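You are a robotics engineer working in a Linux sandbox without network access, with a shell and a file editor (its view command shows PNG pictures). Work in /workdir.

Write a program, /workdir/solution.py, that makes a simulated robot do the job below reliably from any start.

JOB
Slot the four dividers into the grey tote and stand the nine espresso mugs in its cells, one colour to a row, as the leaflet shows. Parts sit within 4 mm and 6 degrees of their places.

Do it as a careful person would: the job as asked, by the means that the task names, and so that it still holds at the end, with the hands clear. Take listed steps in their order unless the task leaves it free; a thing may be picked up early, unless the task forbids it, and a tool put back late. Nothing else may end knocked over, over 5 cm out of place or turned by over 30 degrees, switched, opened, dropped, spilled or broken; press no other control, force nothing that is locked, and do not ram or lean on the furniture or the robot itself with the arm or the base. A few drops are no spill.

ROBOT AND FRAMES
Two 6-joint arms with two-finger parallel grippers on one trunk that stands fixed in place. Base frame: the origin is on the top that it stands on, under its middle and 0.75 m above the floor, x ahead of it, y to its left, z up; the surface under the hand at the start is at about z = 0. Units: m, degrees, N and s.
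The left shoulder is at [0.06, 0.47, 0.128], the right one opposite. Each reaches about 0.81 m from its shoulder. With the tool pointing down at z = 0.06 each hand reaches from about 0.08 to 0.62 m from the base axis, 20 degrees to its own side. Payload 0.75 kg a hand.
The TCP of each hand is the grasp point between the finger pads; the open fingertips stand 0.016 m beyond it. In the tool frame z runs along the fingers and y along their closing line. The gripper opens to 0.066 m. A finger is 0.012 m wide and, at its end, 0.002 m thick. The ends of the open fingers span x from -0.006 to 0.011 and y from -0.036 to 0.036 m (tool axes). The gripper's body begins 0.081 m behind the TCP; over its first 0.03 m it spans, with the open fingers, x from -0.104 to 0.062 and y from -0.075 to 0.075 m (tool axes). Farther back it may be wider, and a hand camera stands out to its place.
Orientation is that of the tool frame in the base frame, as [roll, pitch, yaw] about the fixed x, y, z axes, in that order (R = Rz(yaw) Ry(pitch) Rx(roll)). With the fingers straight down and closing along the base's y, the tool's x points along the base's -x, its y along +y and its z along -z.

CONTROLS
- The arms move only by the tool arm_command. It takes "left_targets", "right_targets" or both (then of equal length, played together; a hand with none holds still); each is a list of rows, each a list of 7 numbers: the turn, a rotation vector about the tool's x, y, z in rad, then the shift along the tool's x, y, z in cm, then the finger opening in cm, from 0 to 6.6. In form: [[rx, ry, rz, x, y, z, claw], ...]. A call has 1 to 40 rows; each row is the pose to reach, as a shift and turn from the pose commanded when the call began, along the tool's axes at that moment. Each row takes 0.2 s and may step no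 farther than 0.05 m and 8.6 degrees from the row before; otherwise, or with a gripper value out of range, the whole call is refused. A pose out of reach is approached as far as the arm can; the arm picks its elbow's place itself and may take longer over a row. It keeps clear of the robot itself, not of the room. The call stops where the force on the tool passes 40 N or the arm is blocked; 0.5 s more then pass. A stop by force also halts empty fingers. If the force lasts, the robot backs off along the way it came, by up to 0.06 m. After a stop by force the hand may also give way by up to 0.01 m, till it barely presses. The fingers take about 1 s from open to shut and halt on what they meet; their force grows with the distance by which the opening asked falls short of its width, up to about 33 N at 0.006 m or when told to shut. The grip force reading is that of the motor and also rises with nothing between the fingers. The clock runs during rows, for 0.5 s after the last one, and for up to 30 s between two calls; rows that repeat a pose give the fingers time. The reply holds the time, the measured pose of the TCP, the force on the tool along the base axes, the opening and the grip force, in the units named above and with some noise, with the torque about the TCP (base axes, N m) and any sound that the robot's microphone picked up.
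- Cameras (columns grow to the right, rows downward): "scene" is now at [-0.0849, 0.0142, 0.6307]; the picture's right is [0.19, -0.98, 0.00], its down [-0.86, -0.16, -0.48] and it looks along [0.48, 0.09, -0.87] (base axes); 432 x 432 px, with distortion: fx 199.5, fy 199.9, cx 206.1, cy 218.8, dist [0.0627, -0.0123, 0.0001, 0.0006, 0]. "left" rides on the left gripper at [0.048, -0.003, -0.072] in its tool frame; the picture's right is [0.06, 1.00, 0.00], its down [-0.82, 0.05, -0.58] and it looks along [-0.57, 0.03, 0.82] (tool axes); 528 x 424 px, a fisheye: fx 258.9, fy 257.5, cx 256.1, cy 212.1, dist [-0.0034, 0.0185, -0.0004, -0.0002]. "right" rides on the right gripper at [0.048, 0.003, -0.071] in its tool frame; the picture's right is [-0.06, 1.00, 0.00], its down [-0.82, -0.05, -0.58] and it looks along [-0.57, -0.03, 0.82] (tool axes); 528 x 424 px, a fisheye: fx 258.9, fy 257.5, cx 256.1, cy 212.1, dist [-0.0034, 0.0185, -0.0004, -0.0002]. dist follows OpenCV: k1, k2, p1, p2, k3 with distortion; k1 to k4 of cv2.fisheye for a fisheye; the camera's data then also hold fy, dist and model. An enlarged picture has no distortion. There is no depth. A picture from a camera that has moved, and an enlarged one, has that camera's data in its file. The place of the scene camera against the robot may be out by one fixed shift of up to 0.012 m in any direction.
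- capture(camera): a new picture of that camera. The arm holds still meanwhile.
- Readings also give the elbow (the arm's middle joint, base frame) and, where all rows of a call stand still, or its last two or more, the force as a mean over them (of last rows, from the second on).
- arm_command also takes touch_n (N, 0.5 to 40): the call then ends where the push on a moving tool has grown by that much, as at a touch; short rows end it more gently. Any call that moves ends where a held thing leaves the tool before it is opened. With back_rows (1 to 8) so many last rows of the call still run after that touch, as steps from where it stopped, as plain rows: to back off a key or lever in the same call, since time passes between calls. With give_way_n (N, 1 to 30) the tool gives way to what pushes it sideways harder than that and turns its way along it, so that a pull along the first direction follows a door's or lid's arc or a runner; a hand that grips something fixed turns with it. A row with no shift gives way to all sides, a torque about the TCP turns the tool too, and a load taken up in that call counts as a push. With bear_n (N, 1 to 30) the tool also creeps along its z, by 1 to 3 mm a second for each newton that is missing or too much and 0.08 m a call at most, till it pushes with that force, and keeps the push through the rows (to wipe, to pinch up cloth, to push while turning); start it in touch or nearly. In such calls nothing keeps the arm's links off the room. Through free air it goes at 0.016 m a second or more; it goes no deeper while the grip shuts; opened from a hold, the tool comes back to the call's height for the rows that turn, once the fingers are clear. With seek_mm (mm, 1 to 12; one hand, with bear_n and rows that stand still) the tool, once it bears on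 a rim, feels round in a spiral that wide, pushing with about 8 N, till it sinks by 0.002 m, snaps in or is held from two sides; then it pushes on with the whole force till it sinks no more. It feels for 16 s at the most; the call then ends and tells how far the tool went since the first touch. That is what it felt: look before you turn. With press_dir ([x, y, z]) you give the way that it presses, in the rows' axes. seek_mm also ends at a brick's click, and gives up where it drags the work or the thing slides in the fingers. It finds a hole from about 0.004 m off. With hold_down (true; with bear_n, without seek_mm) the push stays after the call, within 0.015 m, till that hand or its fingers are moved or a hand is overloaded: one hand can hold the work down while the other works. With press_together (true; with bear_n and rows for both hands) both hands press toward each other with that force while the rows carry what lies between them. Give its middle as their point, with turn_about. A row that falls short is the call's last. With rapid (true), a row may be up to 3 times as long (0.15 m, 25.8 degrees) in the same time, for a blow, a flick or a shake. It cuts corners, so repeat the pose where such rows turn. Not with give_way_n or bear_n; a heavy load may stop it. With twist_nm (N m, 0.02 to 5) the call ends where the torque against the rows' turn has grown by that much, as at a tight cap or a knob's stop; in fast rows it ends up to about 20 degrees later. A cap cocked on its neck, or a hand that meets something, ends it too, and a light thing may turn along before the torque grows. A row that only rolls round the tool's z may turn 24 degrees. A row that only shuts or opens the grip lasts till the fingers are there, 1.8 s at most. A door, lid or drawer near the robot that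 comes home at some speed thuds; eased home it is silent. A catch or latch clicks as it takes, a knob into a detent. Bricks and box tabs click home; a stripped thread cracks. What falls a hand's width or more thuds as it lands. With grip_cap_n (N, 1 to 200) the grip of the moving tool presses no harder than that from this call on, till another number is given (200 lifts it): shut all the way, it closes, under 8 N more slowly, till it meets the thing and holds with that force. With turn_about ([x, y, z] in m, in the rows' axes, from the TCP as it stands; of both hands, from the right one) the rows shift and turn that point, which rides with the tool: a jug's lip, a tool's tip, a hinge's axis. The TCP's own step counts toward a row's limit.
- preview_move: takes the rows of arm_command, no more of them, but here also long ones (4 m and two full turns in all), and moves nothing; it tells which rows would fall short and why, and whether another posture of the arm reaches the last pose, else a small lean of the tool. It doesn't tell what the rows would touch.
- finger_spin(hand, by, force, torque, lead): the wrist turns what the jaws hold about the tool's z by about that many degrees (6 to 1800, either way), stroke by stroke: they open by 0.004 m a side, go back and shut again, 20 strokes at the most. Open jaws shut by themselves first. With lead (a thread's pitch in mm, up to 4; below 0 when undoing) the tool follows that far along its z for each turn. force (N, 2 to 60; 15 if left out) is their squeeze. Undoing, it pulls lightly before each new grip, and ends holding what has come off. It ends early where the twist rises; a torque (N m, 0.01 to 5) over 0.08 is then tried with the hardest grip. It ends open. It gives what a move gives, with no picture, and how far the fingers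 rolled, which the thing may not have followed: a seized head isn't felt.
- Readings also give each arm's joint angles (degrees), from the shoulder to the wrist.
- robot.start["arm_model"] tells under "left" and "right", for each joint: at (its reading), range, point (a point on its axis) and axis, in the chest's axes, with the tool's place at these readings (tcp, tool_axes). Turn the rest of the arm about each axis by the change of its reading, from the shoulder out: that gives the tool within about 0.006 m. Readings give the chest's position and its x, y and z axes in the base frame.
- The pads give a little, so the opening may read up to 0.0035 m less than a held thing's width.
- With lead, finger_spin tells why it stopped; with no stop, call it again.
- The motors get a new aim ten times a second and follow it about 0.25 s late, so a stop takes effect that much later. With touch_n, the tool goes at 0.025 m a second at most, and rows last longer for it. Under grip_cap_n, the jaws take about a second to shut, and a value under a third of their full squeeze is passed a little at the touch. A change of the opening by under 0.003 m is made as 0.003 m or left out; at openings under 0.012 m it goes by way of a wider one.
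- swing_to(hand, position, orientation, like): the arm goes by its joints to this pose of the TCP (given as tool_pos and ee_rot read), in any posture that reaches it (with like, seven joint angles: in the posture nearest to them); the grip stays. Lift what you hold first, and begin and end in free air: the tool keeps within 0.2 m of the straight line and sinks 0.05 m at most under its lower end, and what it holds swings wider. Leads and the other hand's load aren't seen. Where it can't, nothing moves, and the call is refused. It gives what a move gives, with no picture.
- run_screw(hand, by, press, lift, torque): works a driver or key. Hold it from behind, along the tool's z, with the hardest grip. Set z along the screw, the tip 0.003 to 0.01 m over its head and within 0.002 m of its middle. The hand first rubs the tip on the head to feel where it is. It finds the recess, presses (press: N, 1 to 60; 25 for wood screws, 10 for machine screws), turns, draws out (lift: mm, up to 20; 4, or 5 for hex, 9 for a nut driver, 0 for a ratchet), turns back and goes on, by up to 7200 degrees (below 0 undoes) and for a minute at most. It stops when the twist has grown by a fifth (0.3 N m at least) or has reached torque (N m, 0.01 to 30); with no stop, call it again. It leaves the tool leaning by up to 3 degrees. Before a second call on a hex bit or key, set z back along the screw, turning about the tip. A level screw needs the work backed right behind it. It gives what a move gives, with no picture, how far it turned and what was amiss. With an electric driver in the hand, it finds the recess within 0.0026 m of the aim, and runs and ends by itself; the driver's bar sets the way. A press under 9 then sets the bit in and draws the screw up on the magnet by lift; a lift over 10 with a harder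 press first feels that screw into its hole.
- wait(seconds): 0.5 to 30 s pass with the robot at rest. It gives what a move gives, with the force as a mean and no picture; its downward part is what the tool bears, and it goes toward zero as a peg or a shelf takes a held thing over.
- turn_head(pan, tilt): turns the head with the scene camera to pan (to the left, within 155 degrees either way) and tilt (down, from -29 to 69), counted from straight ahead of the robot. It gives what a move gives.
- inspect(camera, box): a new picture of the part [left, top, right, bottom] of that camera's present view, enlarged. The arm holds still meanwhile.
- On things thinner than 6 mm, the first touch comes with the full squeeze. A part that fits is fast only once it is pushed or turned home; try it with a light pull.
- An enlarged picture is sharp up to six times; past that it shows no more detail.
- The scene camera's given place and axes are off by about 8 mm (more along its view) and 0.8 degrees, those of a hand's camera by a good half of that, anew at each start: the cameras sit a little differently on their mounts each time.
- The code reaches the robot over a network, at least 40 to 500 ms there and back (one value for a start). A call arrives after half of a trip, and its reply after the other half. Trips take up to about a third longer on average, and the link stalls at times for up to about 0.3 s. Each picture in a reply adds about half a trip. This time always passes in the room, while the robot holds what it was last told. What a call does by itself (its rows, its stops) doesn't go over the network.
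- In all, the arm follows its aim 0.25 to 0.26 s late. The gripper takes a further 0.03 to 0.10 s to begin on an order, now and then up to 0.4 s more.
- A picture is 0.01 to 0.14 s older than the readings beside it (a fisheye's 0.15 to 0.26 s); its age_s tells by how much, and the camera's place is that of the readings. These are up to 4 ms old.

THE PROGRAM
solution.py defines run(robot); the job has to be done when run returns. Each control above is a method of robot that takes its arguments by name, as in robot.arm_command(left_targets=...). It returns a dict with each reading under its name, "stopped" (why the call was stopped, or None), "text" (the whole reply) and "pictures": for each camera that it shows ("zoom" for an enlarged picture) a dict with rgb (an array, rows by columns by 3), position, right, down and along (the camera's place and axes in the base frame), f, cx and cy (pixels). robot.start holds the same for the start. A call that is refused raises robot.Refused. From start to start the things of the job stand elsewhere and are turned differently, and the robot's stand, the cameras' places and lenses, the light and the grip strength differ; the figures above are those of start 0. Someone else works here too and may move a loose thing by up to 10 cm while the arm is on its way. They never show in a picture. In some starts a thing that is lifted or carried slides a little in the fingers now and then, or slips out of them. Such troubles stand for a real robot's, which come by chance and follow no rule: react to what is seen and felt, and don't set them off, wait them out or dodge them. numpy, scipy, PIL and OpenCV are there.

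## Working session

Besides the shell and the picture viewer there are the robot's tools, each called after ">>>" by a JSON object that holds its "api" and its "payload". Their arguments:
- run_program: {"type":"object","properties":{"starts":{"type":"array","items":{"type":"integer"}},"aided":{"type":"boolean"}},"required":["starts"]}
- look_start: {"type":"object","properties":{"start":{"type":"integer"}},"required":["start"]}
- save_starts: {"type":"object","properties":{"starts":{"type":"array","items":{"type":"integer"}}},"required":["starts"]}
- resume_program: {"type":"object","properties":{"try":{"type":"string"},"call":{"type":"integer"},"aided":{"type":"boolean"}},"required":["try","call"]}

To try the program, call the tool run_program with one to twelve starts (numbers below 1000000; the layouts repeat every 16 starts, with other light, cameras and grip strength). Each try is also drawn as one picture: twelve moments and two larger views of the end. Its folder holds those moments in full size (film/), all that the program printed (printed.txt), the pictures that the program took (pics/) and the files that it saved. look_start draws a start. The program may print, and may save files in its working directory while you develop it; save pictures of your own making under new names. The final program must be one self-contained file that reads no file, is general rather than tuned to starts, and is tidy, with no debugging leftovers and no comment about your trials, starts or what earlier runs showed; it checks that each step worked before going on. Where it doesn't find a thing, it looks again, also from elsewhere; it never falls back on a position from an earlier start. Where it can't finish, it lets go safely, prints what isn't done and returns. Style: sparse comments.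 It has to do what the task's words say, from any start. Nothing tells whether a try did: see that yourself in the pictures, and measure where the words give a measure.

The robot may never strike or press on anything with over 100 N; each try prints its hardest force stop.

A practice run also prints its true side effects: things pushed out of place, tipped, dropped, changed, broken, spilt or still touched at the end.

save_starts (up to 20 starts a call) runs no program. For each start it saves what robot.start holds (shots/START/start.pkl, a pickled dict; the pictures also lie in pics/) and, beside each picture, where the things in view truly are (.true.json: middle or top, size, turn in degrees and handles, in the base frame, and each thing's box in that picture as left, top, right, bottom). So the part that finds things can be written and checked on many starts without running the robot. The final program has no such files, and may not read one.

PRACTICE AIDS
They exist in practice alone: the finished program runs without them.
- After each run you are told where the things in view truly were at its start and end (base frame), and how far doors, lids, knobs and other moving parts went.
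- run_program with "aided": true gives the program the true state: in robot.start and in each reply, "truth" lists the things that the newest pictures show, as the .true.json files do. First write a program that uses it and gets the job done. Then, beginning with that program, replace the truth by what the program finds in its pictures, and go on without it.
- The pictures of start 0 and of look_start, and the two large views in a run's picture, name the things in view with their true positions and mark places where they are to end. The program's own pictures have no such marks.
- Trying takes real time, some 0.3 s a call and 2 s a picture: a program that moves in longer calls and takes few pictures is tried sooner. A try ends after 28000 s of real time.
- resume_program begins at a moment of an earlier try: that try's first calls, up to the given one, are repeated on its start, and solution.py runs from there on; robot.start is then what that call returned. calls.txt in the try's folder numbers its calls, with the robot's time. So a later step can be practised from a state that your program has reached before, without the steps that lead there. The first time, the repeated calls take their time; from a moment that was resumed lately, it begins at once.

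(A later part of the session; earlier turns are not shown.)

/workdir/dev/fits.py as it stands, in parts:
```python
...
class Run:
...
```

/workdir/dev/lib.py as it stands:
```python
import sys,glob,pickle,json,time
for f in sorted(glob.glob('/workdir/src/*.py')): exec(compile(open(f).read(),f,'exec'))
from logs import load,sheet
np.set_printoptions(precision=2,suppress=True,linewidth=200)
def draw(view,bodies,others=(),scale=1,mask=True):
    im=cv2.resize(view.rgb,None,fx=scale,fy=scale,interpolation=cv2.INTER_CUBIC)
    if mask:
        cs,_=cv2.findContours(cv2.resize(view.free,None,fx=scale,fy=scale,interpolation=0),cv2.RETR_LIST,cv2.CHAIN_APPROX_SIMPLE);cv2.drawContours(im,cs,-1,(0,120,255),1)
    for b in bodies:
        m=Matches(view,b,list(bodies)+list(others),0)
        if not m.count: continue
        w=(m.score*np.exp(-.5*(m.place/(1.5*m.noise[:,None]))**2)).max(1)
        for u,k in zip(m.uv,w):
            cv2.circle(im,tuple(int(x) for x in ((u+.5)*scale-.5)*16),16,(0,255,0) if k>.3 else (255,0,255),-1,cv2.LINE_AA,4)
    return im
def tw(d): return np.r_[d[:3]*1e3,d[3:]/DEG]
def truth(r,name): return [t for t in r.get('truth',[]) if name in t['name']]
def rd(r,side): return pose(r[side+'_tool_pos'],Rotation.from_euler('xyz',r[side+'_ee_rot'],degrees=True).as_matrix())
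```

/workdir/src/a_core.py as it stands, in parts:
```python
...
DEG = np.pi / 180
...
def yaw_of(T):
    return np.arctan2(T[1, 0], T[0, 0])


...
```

```bash
cd /workdir && cat src/f_job.py
```

```text
# The leaflet's steps: each kind of part with its places in the tote.
STEPS = ([('long', [flat(0, s * PITCH[1] / 2, FLOOR + BOARD_H) for s in (1, -1)]),
          ('short', [flat(s * PITCH[0] / 2, 0, FLOOR + BOARD_H, 90 * DEG) for s in (-1, 1)])]
         + [(colour, [flat(*(PITCH * [column, row] + MUG_OFFSET), FLOOR + MUG_H, HANDLE_TURN) for column in (1, 0, -1)])
            for colour, row in ROWS])
HALF_TURN = flat(0, 0, 0, np.pi)
PADS = pose((.003, 0, .007))


def grip_at(point, heading, lean):
    return pose(point, downward(heading * DEG, lean * DEG)) @ inv(PADS)


# Ways to hold a part, as (cost, tool pose in the part's frame), best first.
MUG_GRIPS = sorted((((turn / 45) ** 2 + (lean / 20) ** 2 + back / 30 + (.008 - depth) * 150,
                     grip_at(-Z * depth, back + turn, lean))
                    for back in (0, 180) for turn in (-50, -35, -20, -8, 0, 8, 16, 24, 35, 50)
                    for lean in (0, 12, -12, 22, -22, 31, -31) for depth in (.008, .004)), key=lambda g: g[0])
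BOARD_GRIPS = sorted((((shift / .05) ** 2 + (lean / 20) ** 2, grip_at((shift, 0, -.013), back, lean))
                      for back in (0, 180) for shift in (0, .014, -.014, .066, -.066)
                      for lean in (0, 12, -12, 24, -24)), key=lambda g: g[0])


class Job:
    def __init__(self, robot):
        self.robot = robot
        self.arms = [Arm(robot, 'left'), Arm(robot, 'right')]
        self.world = World(robot, self.arms)
        self.filled = {}

    def other(self, arm):
        return self.arms[arm is self.arms[0]]

    # Moving

    def travel(self, arm, goal):
        """Swings to a pose along the lowest arch that clears everything."""
        end, start = arm.posture(goal, DEG), arm.q
        if end is None:
            raise Trouble(f'{arm.side} arm: out of reach')
        low, far = arm.tool[2, 3], norm(gap(arm.tool, goal)[:3])
        shares = eased(max(np.abs(end - start).max() / (6.5 * DEG), far / .028) + 2)
        enough = min(.02, *(self.world.clearance(arm, q) - .001 for q in (start, end)))
        paths = []
        for lift, pull in ((.02, 0), (.06, .04), (.1, .1), (.16, .18)):
            path = []
            for t in shares:
                q = start + (end - start) * t
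                T, arch = arm.model(q)[0], np.sqrt(abs(np.sin(np.pi * t))) * min(1, far / .15)
                out = (T[:3, 3] - arm.shoulder) * [1, 1, 0]
                T[:3, 3] -= unit(out) * arch * np.clip(norm(out) - .2, 0, pull)
                T[2, 3] = low + (goal[2, 3] - low) * t + lift * arch
                bent = arm.solve(T, q)
                path.append(q if bent is None or np.abs(bent - q).max() > 70 * DEG else bent)
            paths.append((min(self.world.clearance(arm, q) for q in path), path))
            if paths[-1][0] >= enough:
                break
        room, path = max(paths, key=lambda p: p[0])
        if room < min(.004, enough):
            raise Trouble(f'{arm.side} arm: no free way')
        arm.follow(path)

    def park(self, arm):
        goal = pose((.3, np.copysign(.55, arm.shoulder[1]), .28), downward(np.pi))
        if norm(gap(arm.tool, goal)[:3]) > .05:
            self.travel(arm, goal)

    def rise(self, arm, height):
        """Lifts the hand straight up, as far towards this height as it reaches."""
        for z in np.arange(height, arm.tool[2, 3] + .005, -.02):
            goal = raised(arm.tool, z - arm.tool[2, 3])
            if arm.posture(goal, 0) is not None:
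                return arm.line(goal, .012, learn=arm.synced)

    def vantage(self, arm, point, heading, height):
        """Takes the hand above a point, or as near to that as it comes."""
        home = unit((arm.shoulder - point) * [1, 1, 0])
        for pull in (.07, .1, .13, .16, .2, .25):
            goal = pose(point * [1, 1, 0] + home * pull + Z * height, downward(heading))
            q = arm.posture(goal)
            if q is not None and q[2] > 38 * DEG and self.world.clearance(arm, q) > .015:
                return self.travel(arm, goal)
        raise Trouble(f'{arm.side} arm: no place to look from')

    def watch(self, arm):
        """Aims the hand camera at the tote from the arm's own side."""
        side = unit(np.array([-.25, np.sign(arm.shoulder[1]), 0]))
        goal = pose(self.world.tote.T[:3, 3] + side * .225 + Z * .25, downward(np.arctan2(side[1], side[0]), -42 * DEG))
        if norm(gap(arm.tool, goal)[:3]) > .02:
            self.travel(arm, goal)

    # Measuring

    def landmarks(self, view):
        return [(view, self.world.tote)] + [(view, p.reset(p.T)) for p in self.world.parts
                                            if p.board and p.seat is not None]

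    def calibrate(self, arm):
        """Learns the arm's true pose from looks at its own fingers and at the tote."""
        world, sign = self.world, np.sign(arm.shoulder[1])
        mounted, looks = False, 0
        for turn, height in ((0, .22), (70, .19), (-40, .21), (35, .24), (0, .25), (60, .23)):
            self.vantage(arm, world.tote.T[:3, 3] - X * .03, (180 - sign * turn) * DEG, height)
            mounted = mounted or arm.find_mount()
            view = world.look(arm)
            if not world.tote_at_rest():
                world.await_tote()
                continue
            share, count = align([(view, world.tote)], world.things(), 200)[view, world.tote]
            if share > .7 and count > 60 and surprise(view) < 30:
                arm.learn(view)
                looks += 1
            if mounted and looks >= 2:
                return
        if not looks:
            raise Trouble(f'the {arm.side} camera does not show the tote')

    def examine(self, arm, part, near):
        """Measures a standing part with the hand camera; near tells that it was just seen from this hand."""
        world, view = self.world, self.world.look(arm)
        if part.board:
            rack = [p for p in world.parts if p.board and p.seat is None] if part.seat is None else [part]
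            shift = [.002, .001, .0003] if near else [.006, .003, .0003]
            pairs = [(view, p.loosen(shift, [.7, .1, .7])) for p in rack]
        else:
            if not near:
                spots = [p for p, colour in spot_mugs(view, part.T[:3, 3], .07, part.T[2, 3]) if colour == part.kind]
                if not spots:
                    raise Trouble(f'the {part.kind} mug is not where it was')
                part.reset(pose(min(spots, key=lambda p: norm(p - part.T[:3, 3])), part.T[:3, :3]))
                part.shape, root = MugShape(handle=False), view.root
                align([(view.reset(view.T), part.loosen([.003, .003, .003], 0))], world.things(), 20)
                view.reset(view.T, root)
                part.shape = MugShape()
                world.turn_handle(view, part)
                part.T[2, 3] = MUG_H + FLOOR * world.in_tote(part.T[:3, 3])
            pairs = [(view, part.loosen([.003, .003, 0], [0, 0, 5]))]
        share, count = align(pairs, world.things())[view, part]
        if share < .4 or count < 25 or surprise(view) > 30:
            for _, p in pairs:
                p.reset(p.guess)
            raise Trouble(f'the {part.kind} part is not where it was')
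        arm.learn(view)

    def measure_load(self, arm, watcher=None):
        """Measures the held part and the tote together; False if the tote has moved meanwhile."""
        world, part = self.world, arm.load
        views = [world.look(a) for a in (arm, watcher) if a]
        part.reset(arm.tool @ arm.held)
        scene = world.zoom(world.tote.T[:3, 3], .17)
        if not world.tote_at_rest(scene):
            world.await_tote()
            return False
        if part.board:
            part.loosen([.004, .0008, .003], [.5, 2, .5])
            pairs = [(v, part) for v in (*views, scene.reset(scene.T, spread(.0005, .04)))] + [(scene, world.tote)]
            fits = align(pairs + [pair for v in views for pair in self.landmarks(v)], world.things(), 100)
            in_camera = inv(views[0].T) @ part.T
            if max(fits[pair][0] for pair in pairs[:-1]) < .4:
                raise Trouble('the divider is not seen in the hand')
        else:
            in_camera = self.see_held_mug(arm, views[0])
            fits = align(self.landmarks(views[0]), world.things())
        for a, view in zip((arm, watcher), views):
            if fits[view, world.tote][0] > .45 and surprise(view) < 35:
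                a.learn(view)
        arm.held = arm.camera @ in_camera
        part.reset(arm.tool @ arm.held)
        return True

    def see_held_mug(self, arm, view):
        mug, root = arm.load.reset(arm.tool @ arm.held), view.root
        mug.loosen([.002, .001, .003], [1.5, 4, 4])
        if align([(view.reset(view.T), mug)])[view, mug][0] < .4:
            raise Trouble('the mug is not seen in the hand')
        view.reset(view.T, root)
        return inv(view.T) @ mug.T

    # Planning

    def strain(self, arm, part, T, opening):
        """How awkward it is to have the hand at a pose and to lift it from there."""
        high = arm.posture(raised(T, .095))
        low = None if high is None else arm.solve(T, high)
        if low is None or (low < arm.limits[:, 0] + 2 * DEG).any() or (low > arm.limits[:, 1] - 2 * DEG).any():
            return np.inf
        room = min(self.world.clearance(arm, q, opening, part) for q in (low, high))
        if room < .0015:
            return np.inf
        return (max(0, 45 - high[2] / DEG) / 14) ** 2 + (max(0, .007 - room) / .003) ** 2

    def holds(self, part, poses, opening, count):
        """The best ways to hold a part at any of these poses, as (cost, arm, grip, index of the pose)."""
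        found = []
        for cost, grip in BOARD_GRIPS if part.board else MUG_GRIPS:
            if len(found) >= count and cost > found[count - 1][0] or found and cost > found[0][0] + 4:
                break
            found += [(cost + self.strain(arm, part, T @ grip, opening), arm, grip, k)
                      for arm in self.arms for k, T in enumerate(poses)]
            found = sorted((f for f in found if f[0] < np.inf), key=lambda f: f[0])
        return found[:count]

    def free_spots(self, part):
        """Places on the table that both arms reach, with room for a mug."""
        spots = []
        for p in lattice((.11, -.2, .03), (.27, .2, .03), (5, 11, 1)):
            room = min(b.shape.distance(apply(inv(b.T), p[None]))[0] for b in self.world.things(part))
            if room > .06 and not self.world.in_tote(p):
                far = max(norm((p - arm.shoulder)[:2]) for arm in self.arms)
                spots.append((max(far, .5) - min(room, .09) + max(0, .16 - norm(p[:2])), p))
        return [p for _, p in sorted(spots, key=lambda s: s[0])]

    def plan(self, parts, seat):
        """The next carry towards filling a seat: part, arm, grip, and the seat or table pose to go to."""
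        tote, board = self.world.tote.T, parts[0].board
        seats, wide = ([seat, seat @ HALF_TURN], .022) if board else ([seat], OPEN)
        parts = sorted(parts, key=lambda p: norm(p.T[:2, 3] - tote[:2, 3]))
        ways = self.holds(parts[0], [tote @ s for s in seats], .016 if board else .058, 14)
        least, best = np.inf, None
        for rank, part in enumerate(parts):
            for cost, arm, grip, k in ways:
                if cost < least:
                    cost += .1 * rank + self.strain(arm, part, part.T @ grip, wide)
                    if cost < least:
                        least, best = cost, (part, arm, grip, seats[k], True)
        if ways and not board and least > ways[0][0] + 3:
            picks = sorted(((*way, part) for part in parts for way in self.holds(part, [part.T], wide, 3)),
                           key=lambda p: p[0])
            for cost, arm, grip, _, part in picks:
                for onward, taker, regrip, _ in ways[:3]:
                    stop = self.stopover(part, (arm, grip), (taker, regrip)) if cost + onward + 3 < least else None
                    if stop is not None:
                        return part, arm, grip, stop, False
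        if not best:
            raise Trouble(f'no {parts[0].kind} part can be brought to its place')
        return best

    def stopover(self, mug, *holds):
        """A pose on the table at which the mug is easily held in each of these ways."""
        for spot in self.free_spots(mug)[:6]:
            for turn in (0, 40, -40, 80, -80, 120, -120, 180):
                stop = flat(*spot[:2], MUG_H, np.pi + turn * DEG)
                if all(self.strain(arm, mug, stop @ grip, OPEN) < .6 for arm, grip in holds):
                    return stop
        return None

    # Handling

    def fetch(self, arm, part, grip):
        """Picks a part up; False if it turns out to stand too differently for this grip."""
        opening = .022 if part.board else OPEN
        planned = self.strain(arm, part, part.T @ grip, opening)
        self.travel(arm, raised(part.T @ grip, .08))
        self.examine(arm, part, near=False)
        if self.strain(arm, part, part.T @ grip, opening) > planned + 1.5:
            return False
        for _ in range(5):
            goal = raised(part.T @ grip, .032)
            if norm(gap(arm.tool, goal)[3:]) > 15 * DEG:
                self.travel(arm, raised(goal, .03))
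            arm.approach(goal)
            self.examine(arm, part, near=True)
            miss = gap(arm.tool, raised(part.T @ grip, .032))
            if norm(miss[:2]) < .0018 and norm(miss[3:]) < (1 if part.board else 3) * DEG:
                break
        else:
            raise Trouble('the hand does not settle over the part')
        if part.board:
            arm.grip(opening)
        goal = part.T @ grip
        arm.line(goal, .008)
        if norm(gap(arm.tool, goal)[:3]) > .005:
            raise Trouble('the fingers met something on the way down')
        arm.grip(0)
        if not (.0006 < arm.width < .005 if part.board else .051 < arm.width < .059):
            raise Trouble('the fingers closed on the wrong width')
        arm.load, arm.held = part, inv(arm.tool) @ part.T
        arm.held[1, 3] = 0
        self.filled = {k: p for k, p in self.filled.items() if p is not part}
        part.seat = None
        arm.line(raised(goal, .08), .009, learn=False)
        return True

    def release(self, arm):
        part, arm.load = arm.load, None
        part.reset(arm.tool @ arm.held)
        arm.grip(.016 if part.board else .0605)
        arm.line(raised(arm.tool, .045), .01)
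        arm.grip(OPEN)

    def set_down(self, arm, spot):
        """Stands the held mug on the table."""
        part = arm.load
        self.travel(arm, raised(spot @ inv(arm.held), .08))
        arm.held = arm.camera @ self.see_held_mug(arm, self.world.look(arm))
        arm.line(raised(spot @ inv(arm.held), .015), .015)
        arm.line(raised(spot @ inv(arm.held), -.004), .005, learn=False)
        self.release(arm)
        part.reset(flat(*part.T[:2, 3], MUG_H, yaw_of(part.T)))

    def goal(self, arm, seat, height):
        return raised(self.world.tote.T @ seat, height) @ inv(arm.held)

    def miss(self, part, seat, height):
        """How far the part's outline lies from where it should at this height over its seat, along the seat's axes."""
        return apply(inv(raised(self.world.tote.T @ seat, height)) @ part.T, part.shape.hull) - part.shape.hull

    def line_up(self, arm, seat, height, tolerance, watcher=None):
        """Brings the held part over its seat till the cameras show it there."""
        for attempt in range(10):
            if norm(gap(arm.tool, self.goal(arm, seat, height))[:2]) > .02:
                self.travel(arm, self.goal(arm, seat, height + .02))
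                if watcher:
                    self.watch(watcher)
            arm.approach(self.goal(arm, seat, height))
            if self.measure_load(arm, watcher):
                if (np.abs(self.miss(arm.load, seat, height)) < np.multiply(tolerance, 1 + .15 * attempt)).all():
                    return
        raise Trouble(f'the {arm.load.kind} part does not settle over its place')

    def start_board(self, arm, seat):
        """Brings both ends of the held divider into their slots; an end that hangs is worked in sideways."""
        board, watcher, within = arm.load, self.other(arm), .031
        self.line_up(arm, seat, .058, (.0012, .001, .004), watcher)
        arm.line(self.goal(arm, seat, within), .006)
        for attempt in range(3):
            if not self.measure_load(arm, watcher):
                break
            miss = self.miss(board, seat, within)
            if np.abs(miss[:, 1]).max() > .0045 or miss[:, 2].min() > .012:
                break
            if miss[:, 2].max() < .0055:
                return True
            if attempt < 2:
                low = np.sign(board.shape.hull[np.argmin(miss[:, 2]), 0])
                start, pivot = arm.tool, pose(X * low * board.shape.half)
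                sway = [seat @ pivot @ flat(low * .001, 0, 0, .55 * DEG * np.sin(t * 4 * np.pi)) @ inv(pivot)
                        for t in np.arange(1, 15) / 14]
                arm.follow(arm.trace([nudged(self.goal(arm, s, within), gap(self.goal(arm, seat, within), start) * t)
                                      for s, t in zip(sway, np.linspace(1, 0, 14))]), learn=False)
        arm.line(raised(arm.tool, .035), .008, learn=False)
        return False

    def start_mug(self, arm, seat):
        """Brings the held mug most of the way into its cell."""
        self.line_up(arm, seat, .072, (.002, .002, .005))
        arm.line(self.goal(arm, seat, .016), .009)
        if self.measure_load(arm) and (np.abs(self.miss(arm.load, seat, .016)) < (.0025, .0025, .006)).all():
            return True
        arm.line(raised(arm.tool, .06), .009)
        return False

    def put_in(self, arm, seat):
        part = arm.load
        if not any((self.start_board if part.board else self.start_mug)(arm, seat) for _ in range(6)):
            raise Trouble(f'the {part.kind} part does not go into its place')
        arm.line(self.goal(arm, seat, -.003), .006, learn=False)
        self.release(arm)
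        part.seat = seat
        part.reset(self.world.tote.T @ seat)

    def verify(self, arm, part):
        """Whether a part just put in stands in its seat, measured against the tote."""
        world = self.world
        views = [world.look(a) for a in ((arm, self.other(arm)) if part.board else (arm,))]
        if not world.tote_at_rest():
            world.await_tote()
            return True
        marks = [pair for v in views for pair in self.landmarks(v) if pair[1] is not part]
        part.loosen(*(([.0015, .001, .003], [1, 1.5, .4]) if part.board else ([.002, .002, .001], [1, 1, 4])))
        fits = align(marks + [(v, part) for v in views], world.things())
        off = gap(part.seat, inv(world.tote.T) @ part.T)
        print(f'{part.kind}: {norm(off[:3]) * 1000:.1f} mm and {norm(off[3:]) / DEG:.1f} degrees from its place')
        good = max(fits[v, part][0] for v in views) > .4 and norm(off[:3]) < .0024 and norm(off[3:]) < 3.5 * DEG
        if not good:
            part.seat = None
        elif part.board:
            part.reset(world.tote.T @ part.seat)
        else:
            part.seat = inv(world.tote.T) @ part.T
        return good

    def fill(self, kind, index, seat):
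        """Carries one part of a kind a step towards this seat."""
        world = self.world
        parts = world.loose(kind)
        if not parts:
            raise Trouble(f'no {kind} part is to be seen')
        inside = [p for p in parts if norm((world.tote.T @ seat - p.T)[:2, 3]) < .025]
        part, arm, grip, to, final = self.plan(inside or parts, seat)
        if part.board:
            self.watch(self.other(arm))
        else:
            self.park(self.other(arm))
        if not self.fetch(arm, part, grip):
            return
        if not final:
            return self.set_down(arm, to)
        self.put_in(arm, to)
        if self.verify(arm, part):
            self.filled[kind, index] = part

    def recover(self):
        for arm in self.arms:
            if arm.load:
                self.rise(arm, .14)
                if not arm.synced:
                    arm.resync()
                if not arm.load.board and arm.width > .04:
                    self.set_down(arm, flat(*self.free_spots(arm.load)[0][:2], MUG_H, yaw_of(arm.tool @ arm.held)))
                elif arm.width > .0006:
                    raise Trouble('a divider is still in the hand')
                arm.load = None
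            if arm.opening < .016 or .05 < arm.width < .06:
                arm.grip(min(OPEN, arm.width + .012))
            self.rise(arm, .15)
            if not arm.synced:
                arm.resync()
            if arm.opening < OPEN:
                arm.grip(OPEN)
        for arm in self.arms:
            self.park(arm)

    def open_places(self):
        return [(kind, i, seat) for kind, seats in STEPS for i, seat in enumerate(seats) if (kind, i) not in self.filled]

    def run(self):
        for arm in self.arms:
            self.rise(arm, .29)
            arm.resync()
            self.park(arm)
        self.world.find_tote()
        self.world.survey(True)
        for arm in self.arms:
            self.calibrate(arm)
            self.park(arm)
        troubles = 0
        for _ in range(60):
            if not self.open_places() or troubles > 5:
                break
            try:
                self.fill(*self.open_places()[0])
            except Trouble as trouble:
                print(trouble)
                troubles += 1
                self.recover()
                self.world.survey(self.open_places()[0][0] in LENGTH)
        for arm in self.arms:
            self.park(arm)


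def run(robot):
    job = Job(robot)
    try:
        job.run()
    except Trouble as trouble:
        print(trouble)
    left = [kind for kind, _, _ in job.open_places()]
    print('not done: ' + ', '.join(left) if left else 'done')
```

```bash
cd /workdir && cat dev/build.sh dev/logwrap.py dev/fits.py dev/ed.py
```

```text
#!/bin/bash
# build.sh            -> final program; build.sh f1 f2 -> with dev files appended
cd /workdir; cat src/*.py > solution.py
for f in "$@"; do cat dev/$f.py >> solution.py; done
python3 -m py_compile solution.py && wc -l solution.py


class _Log:
    def __init__(self, robot):
        import pickle
        self._r, self._pk = robot, pickle
        self.start, self.Refused = robot.start, robot.Refused
        self._f = open('log.pkl', 'wb')
        self.npic, self.ncall, self.clock = 0, 0, 0
        self._put('start', {}, robot.start)

    def _put(self, name, kw, r):
        for p in (r.get('pictures') or {}).values():
            p['index'] = self.npic
            self.npic += 1
        self.clock = r.get('clock', self.clock)
        r = dict(r)
        r['pictures'] = {c: {k: v for k, v in p.items() if k != 'rgb'} for c, p in (r.get('pictures') or {}).items()}
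        self._pk.dump((name, kw, r), self._f)
        self._f.flush()

    def note(self, name, **kw):
        self._put('note', dict(kw, name=name), {})

    def __getattr__(self, name):
        def call(**kw):
            self.ncall += 1
            try:
                r = getattr(self._r, name)(**kw)
            except self.Refused as e:
                self._put('refused', dict(kw, name=name, why=str(e)), {})
                print('REFUSED', name, e)
                raise
            self._put(name, kw, r)
            return r
        return call


_run, _align, _vinit = run, align, View.__init__
np.set_printoptions(precision=1, suppress=True, linewidth=200)


def _tw(d):
    return np.r_[d[:3] * 1e3, d[3:] / DEG]


def run(robot):
    import sys, traceback, time
    global align
    log, real, t0 = _Log(robot), sys.stdout, time.time()
    sys.stdout = open('out.txt', 'w', buffering=1)
    count = [0]

    def vinit(self, pic):
        _vinit(self, pic)
        self.index = pic.get('index')
    View.__init__ = vinit

    def name(b):
        return f'v{b.index}' if isinstance(b, View) else getattr(b, 'kind', type(b.shape).__name__[:4])

    def align(pairs, others=(), starts=60):
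        res = _align(pairs, others, starts)
        objs = list(dict.fromkeys([b for p in pairs for b in p] + list(others)))
        rec = [dict(name=name(b), T=b.T.copy(), guess=b.guess.copy(), root=b.root, index=getattr(b, 'index', None),
                    free=cv2.imencode('.png', b.free)[1] if isinstance(b, View) else None,
                    shape=(type(b.shape).__name__, dict(vars(b.shape))) if b.shape else None) for b in objs]
        who = sys._getframe(1).f_code.co_name
        log.note('fit', n=count[0], who=who, objs=rec, pairs=[(objs.index(v), objs.index(b)) for v, b in pairs],
                 res=[res[p] for p in pairs], starts=starts)
        if who not in ('find_mugs', 'best_outline') and not (who == 'tote_at_rest' and norm(gap(pairs[0][1].guess, pairs[0][1].T)[:3]) < .0005 and res[pairs[0]][0] > .7):
            movers = [b for b in dict.fromkeys(b for p in pairs for b in p) if b.root.shape[1]]
            print(f'    #{count[0]} {who}', ' '.join(f'{name(v)}:' + ','.join(f'{name(b)[0]}{res[w, b][0] * 100:.0f}/{res[w, b][1]}' for w, b in pairs if w is v) for v in dict.fromkeys(p[0] for p in pairs)),
                  '|', ' '.join(f'{name(b)}({norm(gap(b.guess, b.T)[:3]) * 1e3:.1f} {norm(gap(b.guess, b.T)[3:]) / DEG:.1f})' for b in movers))
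        count[0] += 1
        return res

    def trace(cls, fn):
        inner = getattr(cls, fn)

        def outer(self, *a, **k):
            t = time.process_time()
            if fn not in ('plan', 'approach', 'miss'):
                print(f'[{log.ncall} t={log.clock:.0f}] {fn}', *[getattr(x, 'side', None) or getattr(x, 'kind', None) or (x if isinstance(x, (str, int)) else '') for x in a])
            try:
                r = inner(self, *a, **k)
            except Trouble as e:
                if not hasattr(e, 'seen'):
                    e.seen = True
                    print('TROUBLE', e)
                    real.write(f'[{log.ncall}] {fn}: {e}\n')
                raise
            if fn == 'plan':
                g = r[2]
                print('  plan', r[0].kind, r[0].T[:2, 3] * 1e3, f'{yaw_of(r[0].T) / DEG:.0f}', r[1].side, 'turn %.0f lean %.0f shift %.0f' % (yaw_of(g) / DEG, np.arcsin(g[2, 0]) / DEG, g[0, 3] * 1e3), 'final' if r[4] else f'stage {r[3][:2, 3] * 1e3}', f'{time.process_time() - t:.1f}s')
            if fn == 'miss':
                h = a[0].shape.hull
                print('  miss', '%.0f' % (a[2] * 1e3), (r[np.lexsort((h[:, 0], h[:, 2]))[[0, 11]]].ravel() if a[0].board else np.r_[r[:8].mean(0), r[8:16].mean(0), r[-1]]) * 1e3)
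            if fn == 'approach':
                print('  approach', _tw(gap(self.tool, a[0])))
            if fn == 'survey':
                print('  parts', [(p.kind, *np.round(p.T[:2, 3] * 1e3).astype(int).tolist(), round(yaw_of(p.T) / DEG)) for p in self.parts if p.seat is None])
            if fn in ('survey', 'verify', 'fetch'):
                w = getattr(self, 'world', self)
                log.note('world', fn=fn, tote=w.tote.T, parts=[(p.kind, p.T, p.seat) for p in w.parts], leaflet=w.leaflet and w.leaflet.T)
            return r
        setattr(cls, fn, outer)
    for cls, fns in ((Job, 'calibrate fetch put_in set_down release verify recover plan fill miss'), (World, 'survey await_tote'), (Arm, 'approach')):
        for fn in fns.split():
            trace(cls, fn)
    try:
        _run(log)
    except Exception:
        traceback.print_exc(file=sys.stdout)
        real.write(traceback.format_exc()[-500:])
    sys.stdout.close()
    sys.stdout = real
    print(open('out.txt').read().splitlines()[-1], f'| calls {log.ncall} pics {log.npic} t {log.clock:.0f} real {time.time() - t0:.0f}')
from lib import *
class Run:
    def __init__(s,run):
        s.L=load(run,rgb=False);s.pics={};s.fits={};s.truth={}
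        for n,kw,r in s.L:
            for p in r.get('pictures',{}).values(): s.pics[p['index']]=p;s.truth[p['index']]=r
            if n=='note' and kw['name']=='fit': s.fits[kw['n']]=kw
    def view(s,i):
        p=dict(s.pics[i]);p['rgb']=np.ascontiguousarray(cv2.imread(p['file'])[:,:,::-1]);v=View(p);v.index=i;return v
    def fit(s,n):
        f=s.fits[n];O=[]
        for o in f['objs']:
            if o['free'] is not None:
                b=s.view(o['index']);b.free=cv2.imdecode(o['free'],0)
            else:
                c,d=o['shape'];sh=globals()[c]
                sh=sh(d['kind']) if c=='BoardShape' else sh(d['opening']) if c=='FingerShape' else sh(d['handle']) if c=='MugShape' else sh()
                b=Body(o['T'],shape=sh)
            b.reset(o['guess'],o['root']);b.T=o['T'].copy();b.name=o['name'];O.append(b)
        return [(O[i],O[j]) for i,j in f['pairs']],[b for b in O if not isinstance(b,View)]
    def draw(s,n,scale=1.5,refit=False):
        pairs,others=s.fit(n)
        if refit: print(list(align(pairs,others,s.fits[n]['starts']).values()))
        ims=[]
        for v in dict.fromkeys(p[0] for p in pairs):
            im=draw(v,[b for w,b in pairs if w is v],others,scale);cv2.putText(im,f'#{n} v{v.index}',(5,20),0,.6,(255,255,0),2);ims.append(im)
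        return ims
if __name__=='__main__':
    r=Run(sys.argv[1]);ims=[]
    for a in sys.argv[2:]:
        ims+=[r.view(int(a[1:])).rgb] if a[0]=='v' else r.draw(int(a),1.25)
    sheet(ims,'a',min(3,len(ims)))
def sub(f,a,b):
    f='/workdir/src/'+f;s=open(f).read(); assert s.count(a)==1,(f,a,s.count(a)); open(f,'w').write(s.replace(a,b))
def cut(f,a,b,new):
    f='/workdir/src/'+f;s=open(f).read(); assert s.count(a)==1,(f,a,s.count(a)); i=s.index(a);j=s.index(b,i+1); open(f,'w').write(s[:i]+new+s[j:])
```

```bash
cd /workdir && cut -c1-200 runs/011_start0/out.txt | tail -75; cat dev/lib.py dev/logs.py | head -90
```

```text
  miss 31 [-1.4 -0.6 -1.4 -1.4 -0.4 -3.4]
[173 t=247] release right
[178 t=254] verify right long
    #88 tote_at_rest v85:T90/110 | Tote(1.0 0.3)
[181 t=254] await_tote
[182 t=254] fill long 1 
  plan long [ 376.9 -307.1] 0 right turn 0 lean 0 shift -3 final 0.2s
[182 t=254] fetch right long 
    #90 examine v87:s77/150,s72/94,l78/77 | v87(1.6 0.1) short(1.5 0.7) short(1.3 1.9) long(2.3 0.4)
  approach [-0.7 -0.8 -0.5 -0.1 -0.1  0.1]
    #91 examine v88:s77/138,s74/59,l70/73 | v88(0.7 0.1) short(0.4 0.1) short(0.8 0.3) long(1.7 0.6)
  approach [ 0.2  0.3 -0.3  0.   0.3  0.1]
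    #92 examine v89:s78/137,s75/61,l68/72 | v89(0.2 0.1) short(0.2 0.1) short(0.3 0.2) long(0.4 0.5)
[198 t=288] put_in right 
  approach [-1.  -0.1  1.   0.1 -0.1  0.1]
    #94 measure_load v90:l53/41,T85/36,l76/88 v91:l74/61,T73/136,l54/162 v92:l75/126,T89/94 | v90(3.1 0.6) long(4.5 0.5) v91(0.4 0.2) v92(0.4 0.0)
  miss 58 [ 2.6  0.7 -3.8  2.6 -0.4 -4.9]
  approach [-0.6 -0.3 -0.6 -0.1 -0.1  0. ]
    #96 measure_load v93:l53/40,T86/36,l77/92 v94:l73/62,T70/137,l55/162 v95:l67/127,T89/94 | v93(1.0 0.2) long(0.6 0.2) v94(0.2 0.0) v95(0.5 0.0)
  miss 58 [0.3 1.2 0.8 0.3 0.9 0.3]
  approach [-0.8  0.2  0.1 -0.2 -0.3  0.1]
    #98 measure_load v96:l54/40,T87/37,l77/91 v97:l71/61,T71/137,l56/162 v98:l72/126,T90/93 | v96(0.6 0.1) long(0.5 0.2) v97(0.1 0.0) v98(0.4 0.0)
  miss 58 [ 1.   1.2  0.5  1.   0.8 -0.4]
    #99 tote_at_rest v101:T90/95 | Tote(0.6 0.1)
    #100 measure_load v99:l59/43,T80/29,l76/77 v100:l74/63,T75/126,l54/162 v101:l70/126,T90/97 | v99(0.6 0.1) long(2.9 5.7) v100(0.4 0.1) v101(0.3 0.0)
  miss 31 [-1.7  2.7 16.1 -2.9  0.1 -7.4]
    #102 measure_load v102:l61/42,T73/28,l77/74 v103:l76/50,T82/118,l62/115 v104:l68/123,T89/74 | v102(0.3 0.1) long(3.9 0.8) v103(0.2 0.1) v104(0.2 0.0)
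  miss 31 [ 0.9 -1.1  0.8  0.9 -0.3 -1.6]
[224 t=323] release right
[229 t=331] verify right long
    #104 verify v105:T72/49,l69/100,l92/75 v106:T78/115,l58/125,l91/68 | v105(0.6 0.2) v106(0.3 0.1) long(1.9 0.2)
long: 1.9 mm and 0.2 degrees from its place
[232 t=331] fill short 0 
  plan short [ 378.1 -199.3] -1 right turn 0 lean 0 shift -3 final 0.2s
[232 t=331] fetch right short 
    #105 examine v108:s78/87,s95/74 | v108(0.2 0.1) short(0.5 0.2) short(0.9 0.4)
  approach [-0.6  0.6  1.8  0.2 -0.  -0.1]
    #106 examine v109:s80/73,s94/70 | v109(0.3 0.1) short(0.2 0.1) short(1.1 1.1)
  approach [ 0.2 -0.7  0.6 -0.   0.2 -0.2]
    #107 examine v110:s79/69,s96/69 | v110(0.1 0.0) short(0.2 0.0) short(0.1 0.3)
[247 t=358] put_in right 
  approach [ 0.3  0.4 -1.8 -0.1  0.1 -0.1]
    #109 measure_load v111:s69/42,T90/46,l83/92,l63/108 v112:s63/158,T71/108,l63/61,l76/51 v113:s73/50,T87/95 | v111(2.2 0.3) short(8.4 0.4) v112(0.1 0.1) v113(0.4 0.0)
  miss 58 [-0.4 -0.7 -6.9 -0.4 -1.3 -5.5]
  approach [-0.3 -0.2 -0.9  0.2  0.2 -0.1]
    #111 measure_load v114:s76/41,T91/48,l84/92,l59/111 v115:s60/158,T74/106,l59/67,l80/52 v116:s76/50,T88/98 | v114(0.7 0.2) short(0.6 0.1) v115(0.1 0.1) v116(0.4 0.0)
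  miss 58 [ 1.  -0.4  0.6  1.  -0.   0.8]
    #113 measure_load v117:s66/42,T91/43,l81/88,l58/89 v118:s66/158,T72/111,l65/56,l74/52 v119:s81/49,T88/94 | v117(0.6 0.1) short(0.3 1.1) v118(0.2 0.1) v119(0.3 0.0)
  miss 31 [ 2.   3.7 11.6  2.   1.4 16.2]
    #115 measure_load v120:s69/43,T90/42,l81/87,l54/89 v121:s63/158,T72/112,l63/56,l73/52 v122:s78/49,T88/95 | v120(0.4 0.0) short(0.4 0.6) v121(0.2 0.1) v122(0.3 0.0)
  miss 31 [ 2.3  4.9 11.2  2.2  2.9 16.5]
  approach [ 0.7 -0.   2.7 -0.1 -0.1 -0.1]
    #117 measure_load v123:s76/42,T90/45,l84/90,l60/116 v124:s59/158,T74/105,l62/61,l78/52 v125:s73/52,T87/99 | v123(0.6 0.1) short(0.7 0.8) v124(0.1 0.0) v125(0.4 0.0)
  miss 58 [-0.  -0.1 -2.3 -0.1  1.1 -2.9]
  approach [-0.4 -0.   0.5  0.2  0.1 -0. ]
    #119 measure_load v126:s76/42,T90/46,l85/92,l59/113 v127:s57/157,T75/106,l61/64,l81/51 v128:s76/52,T87/99 | v126(0.7 0.1) short(0.7 0.2) v127(0.1 0.1) v128(0.4 0.0)
  miss 58 [ 1.2 -0.3 -0.3  1.2 -0.3 -0.2]
    #121 measure_load v129:s65/43,T89/41,l81/87,l62/89 v130:s67/158,T69/113,l65/54,l62/56 v131:s71/44,T88/92 | v129(0.5 0.1) short(0.6 3.2) v130(0.3 0.1) v131(0.4 0.0)
  miss 31 [ 3.   4.   2.7  2.5  1.5 17. ]
    #122 tote_at_rest v134:T90/95 | Tote(0.5 0.2)
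    #123 measure_load v132:s70/41,T89/39,l82/85,l54/93 v133:s65/158,T69/114,l65/54,l61/56 v134:s75/49,T87/95 | v132(0.4 0.1) short(0.8 3.6) v133(0.3 0.1) v134(0.4 0.0)
  miss 31 [ 3.1  2.9  1.2  2.5  2.  17. ]
    #124 tote_at_rest v137:T90/96 | Tote(0.6 0.2)
    #125 measure_load v135:s64/36,T90/38,l75/154,l57/104 v136:s65/156,T69/113,l65/54,l61/57 v137:s81/51,T87/96 | v135(0.6 0.2) short(0.7 4.0) v136(0.3 0.1) v137(0.4 0.1)
  miss 31 [ 3.1  1.3 -1.   2.4  2.4 16.6]
  approach [-0.7 -0.4  2.1  0.3 -0.1 -0.1]
    #126 tote_at_rest v140:T90/107 | Tote(0.6 0.2)
    #127 measure_load v138:s68/34,T90/44,l75/163,l55/138 v139:s58/157,T72/105,l59/64,l73/50 v140:s74/61,T87/107 | v138(0.7 0.1) short(1.0 1.4) v139(0.1 0.1) v140(0.4 0.1)
  miss 58 [ 1.8  0.8 -3.6  1.8  0.3 -0.3]
TROUBLE right arm: out of reach
right arm: out of reach
[295 t=419] recover
TROUBLE a divider is still in the hand
a divider is still in the hand
not done: short, short, blue, blue, blue, yellow, yellow, yellow, red, red, red
import sys,glob,pickle,json,time
for f in sorted(glob.glob('/workdir/src/*.py')): exec(compile(open(f).read(),f,'exec'))
from logs import load,sheet
np.set_printoptions(precision=2,suppress=True,linewidth=200)
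def draw(view,bodies,others=(),scale=1,mask=True):
    im=cv2.resize(view.rgb,None,fx=scale,fy=scale,interpolation=cv2.INTER_CUBIC)
    if mask:
        cs,_=cv2.findContours(cv2.resize(view.free,None,fx=scale,fy=scale,interpolation=0),cv2.RETR_LIST,cv2.CHAIN_APPROX_SIMPLE);cv2.drawContours(im,cs,-1,(0,120,255),1)
    for b in bodies:
        m=Matches(view,b,list(bodies)+list(others),0)
        if not m.count: continue
        w=(m.score*np.exp(-.5*(m.place/(1.5*m.noise[:,None]))**2)).max(1)
        for u,k in zip(m.uv,w):
            cv2.circle(im,tuple(int(x) for x in ((u+.5)*scale-.5)*16),16,(0,255,0) if k>.3 else (255,0,255),-1,cv2.LINE_AA,4)
    return im
def tw(d): return np.r_[d[:3]*1e3,d[3:]/DEG]
def truth(r,name): return [t for t in r.get('truth',[]) if name in t['name']]
def rd(r,side): return pose(r[side+'_tool_pos'],Rotation.from_euler('xyz',r[side+'_ee_rot'],degrees=True).as_matrix())
import pickle,glob,cv2,os,json,numpy as np
def load(run,rgb=True):
    d=run if os.path.isdir(run) else glob.glob(f'/workdir/runs/{run}*')[0]
    out=[];f=open(d+'/log.pkl','rb')
    while True:
        try: out.append(pickle.load(f))
        except (EOFError,pickle.UnpicklingError): break
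    pics=sorted(glob.glob(d+'/pics/*.png'),key=lambda p:int(os.path.basename(p).split('_')[0]))
    first=os.path.basename(pics[0]).split('_')[0]
    st=[p for p in pics if os.path.basename(p).startswith(first+'_')];rest=pics[len(st):];k=0
    for name,kw,r in out:
        for c,p in r.get('pictures',{}).items():
            if name=='start': p['file']=[x for x in st if c in os.path.basename(x)][0]
            else: p['file']=rest[k];k+=1
            if rgb: p['rgb']=np.ascontiguousarray(cv2.imread(p['file'])[:,:,::-1])
    return out
def sheet(ims,name,cols=3,size=None):
    if size: ims=[cv2.resize(i,(size,int(size*i.shape[0]/i.shape[1])),interpolation=cv2.INTER_AREA) for i in ims]
    H=max(i.shape[0] for i in ims);W=max(i.shape[1] for i in ims)
    ims=[cv2.copyMakeBorder(np.ascontiguousarray(i),0,H-i.shape[0],0,W-i.shape[1],0) for i in ims]
    while len(ims)%cols: ims.append(ims[0]*0)
    cv2.imwrite(f'/workdir/tmp/{name}.png',np.vstack([np.hstack(ims[k:k+cols]) for k in range(0,len(ims),cols)])[:,:,::-1])
```

View /workdir/start0/pics/000_scene.png

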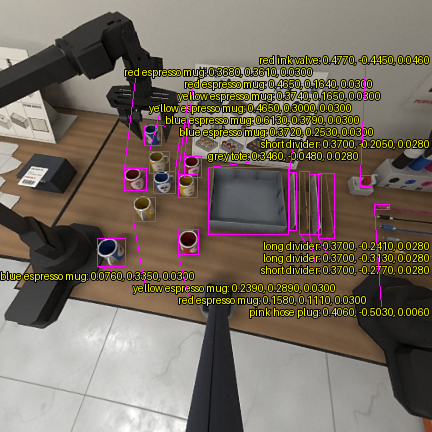

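```bash
cd /workdir/dev && python3 fits.py 011 113 121
```

```text
(no output)
```

View /workdir/tmp/a.png

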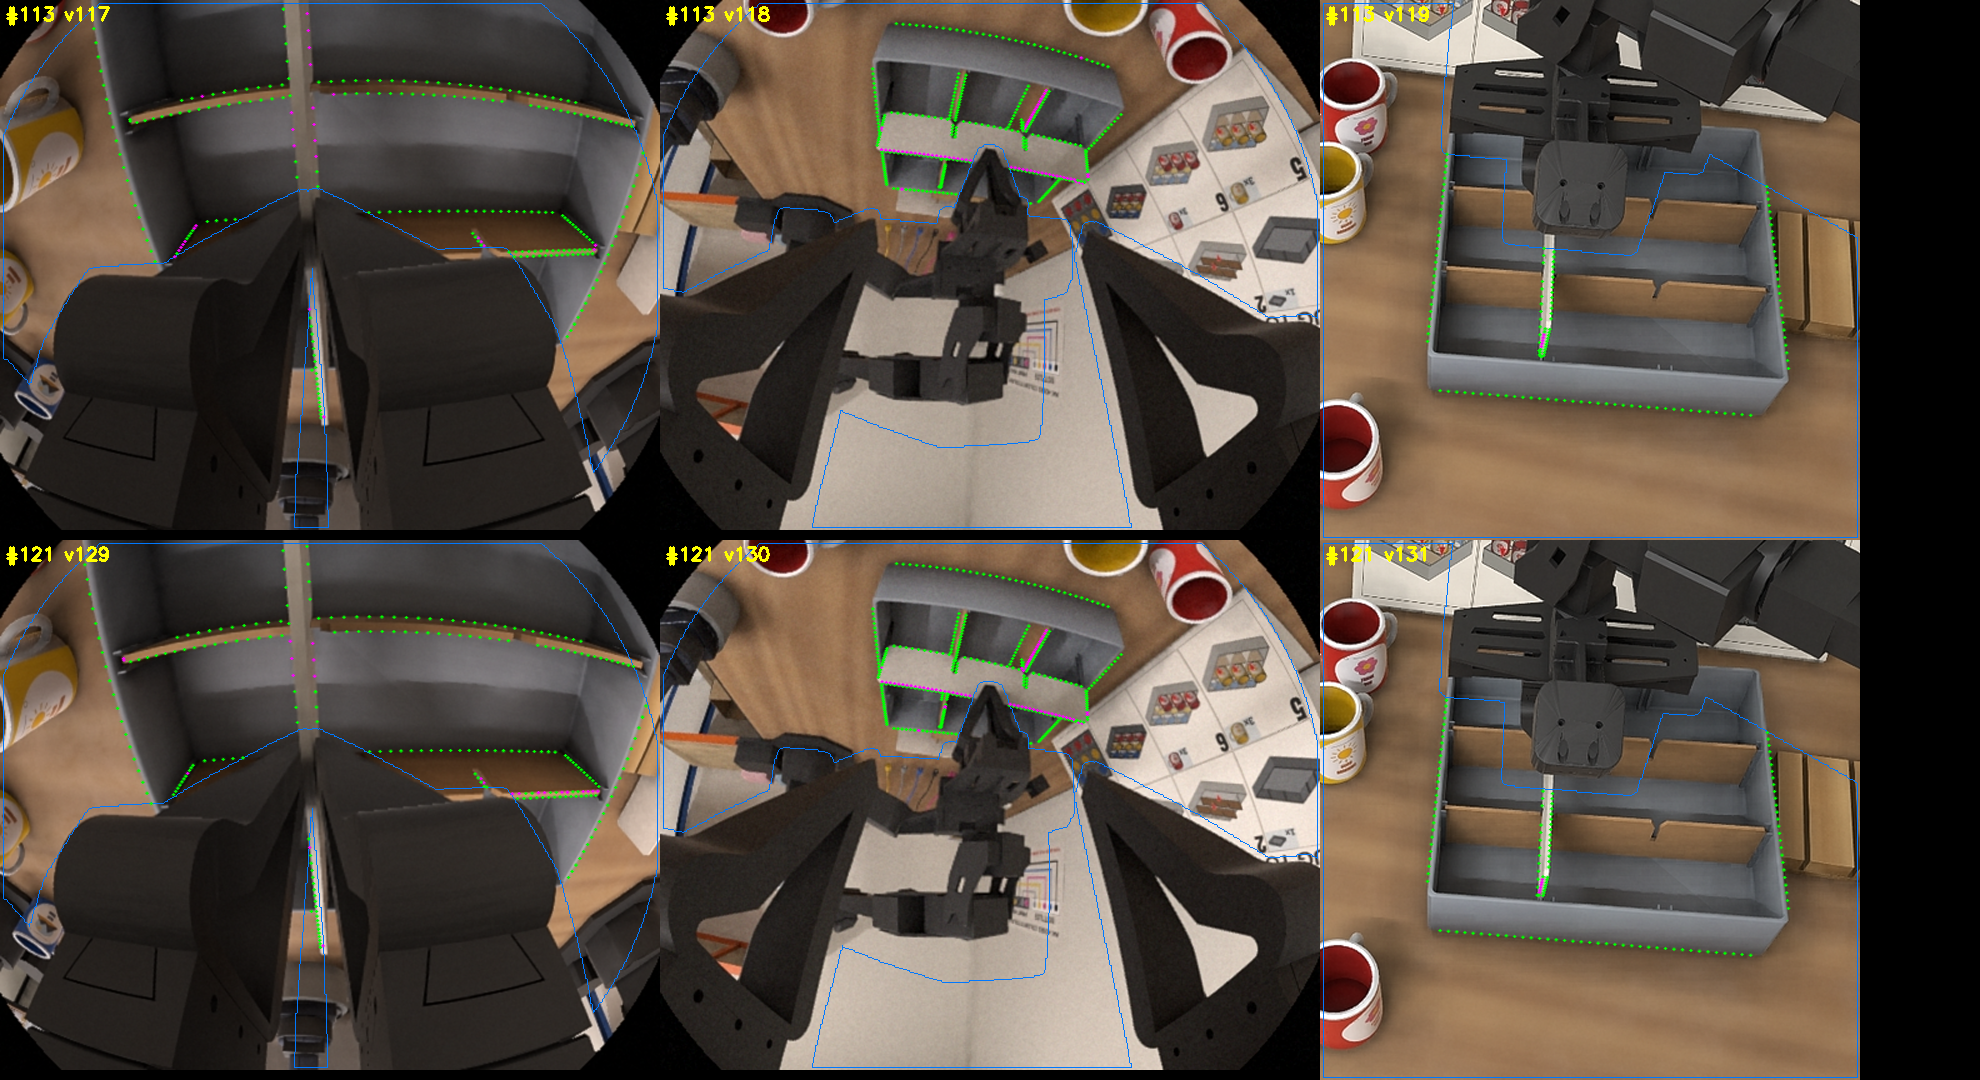

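```bash
cd /workdir/dev && cat > t9.py <<'E'
from fits import *
r=Run('011')
n=0
for name,kw,rep in r.L:
    if name in('note','start'): 
        if name=='note' and kw['name']=='fit' and kw['who']=='measure_load' and n>250:
            o=[o for o in kw['objs'] if o['name']=='short'][0];print('    fit',kw['n'],o['T'][:3,3]*1e3,round(yaw_of(o['T'])/DEG,2))
        continue
    n+=1
    if 250<n<296 and name=='arm_command' and 'right_targets' in kw:
        t=[t for t in rep.get('truth',[]) if 'short' in t['name']]
        t=max(t,key=lambda t:t.get('middle',t.get('top'))[1]) if t else {}
        print(n,len(kw['right_targets']),np.array(rep['right_tool_pos'])*1e3,rep['right_ee_rot'],rep['right_contact_force'],rep['right_joint angles'],{k:v for k,v in t.items() if k in('middle','top','turn','size')})
print([t for t in r.truth[119]['truth'] if 'tote' in t['name'] or 'divider' in t['name']])
E
python3 t9.py
```

```text
    fit 109 [349.25  -3.4  103.33] 4.79Traceback (most recent call last):
  File "/workdir/dev/t9.py", line 12, in <module>
    t=max(t,key=lambda t:t.get('middle',t.get('top'))[1]) if t else {}
      ~~~^^^^^^^^^^^^^^^^^^^^^^^^^^^^^^^^^^^^^^^^^^^^^^^^
  File "/workdir/dev/t9.py", line 12, in <lambda>
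    t=max(t,key=lambda t:t.get('middle',t.get('top'))[1]) if t else {}
                         ~~~~~~~~~~~~~~~~~~~~~~~~~~~~^^^
TypeError: 'NoneType' object is not subscriptable
```

```bash
cd /workdir/dev && cat > t9.py <<'E'
from fits import *
r=Run('011')
print([t for t in r.truth[119]['truth'] if 'tote' in t['name'] or 'short' in t['name']])
E
python3 t9.py
```

```text
[{'name': 'grey tote', 'centre': [0.346, -0.047, 0.028], 'size': [0.245, 0.227, 0.056], 'yaw': -85.0, 'tilt': 0, 'foot_top_z': [0.0, 0.056]}, {'name': 'short divider', 'centre': [0.344, -0.004, 0.076], 'size': [0.217, 0.003, 0.046], 'yaw': 4.0, 'tilt': 1, 'foot_top_z': [0.051, 0.101]}, {'name': 'short divider', 'centre': [0.37, -0.277, 0.028], 'size': [0.217, 0.003, 0.046], 'yaw': 0.0, 'tilt': 0, 'foot_top_z': [0.005, 0.051]}, {'name': 'tote leaflet', 'centre': [0.634, -0.02, 0.133], 'size': [0.42, 0.193, 0.265], 'yaw': -90.0, 'tilt': 0, 'foot_top_z': [0.0, 0.265]}]
```

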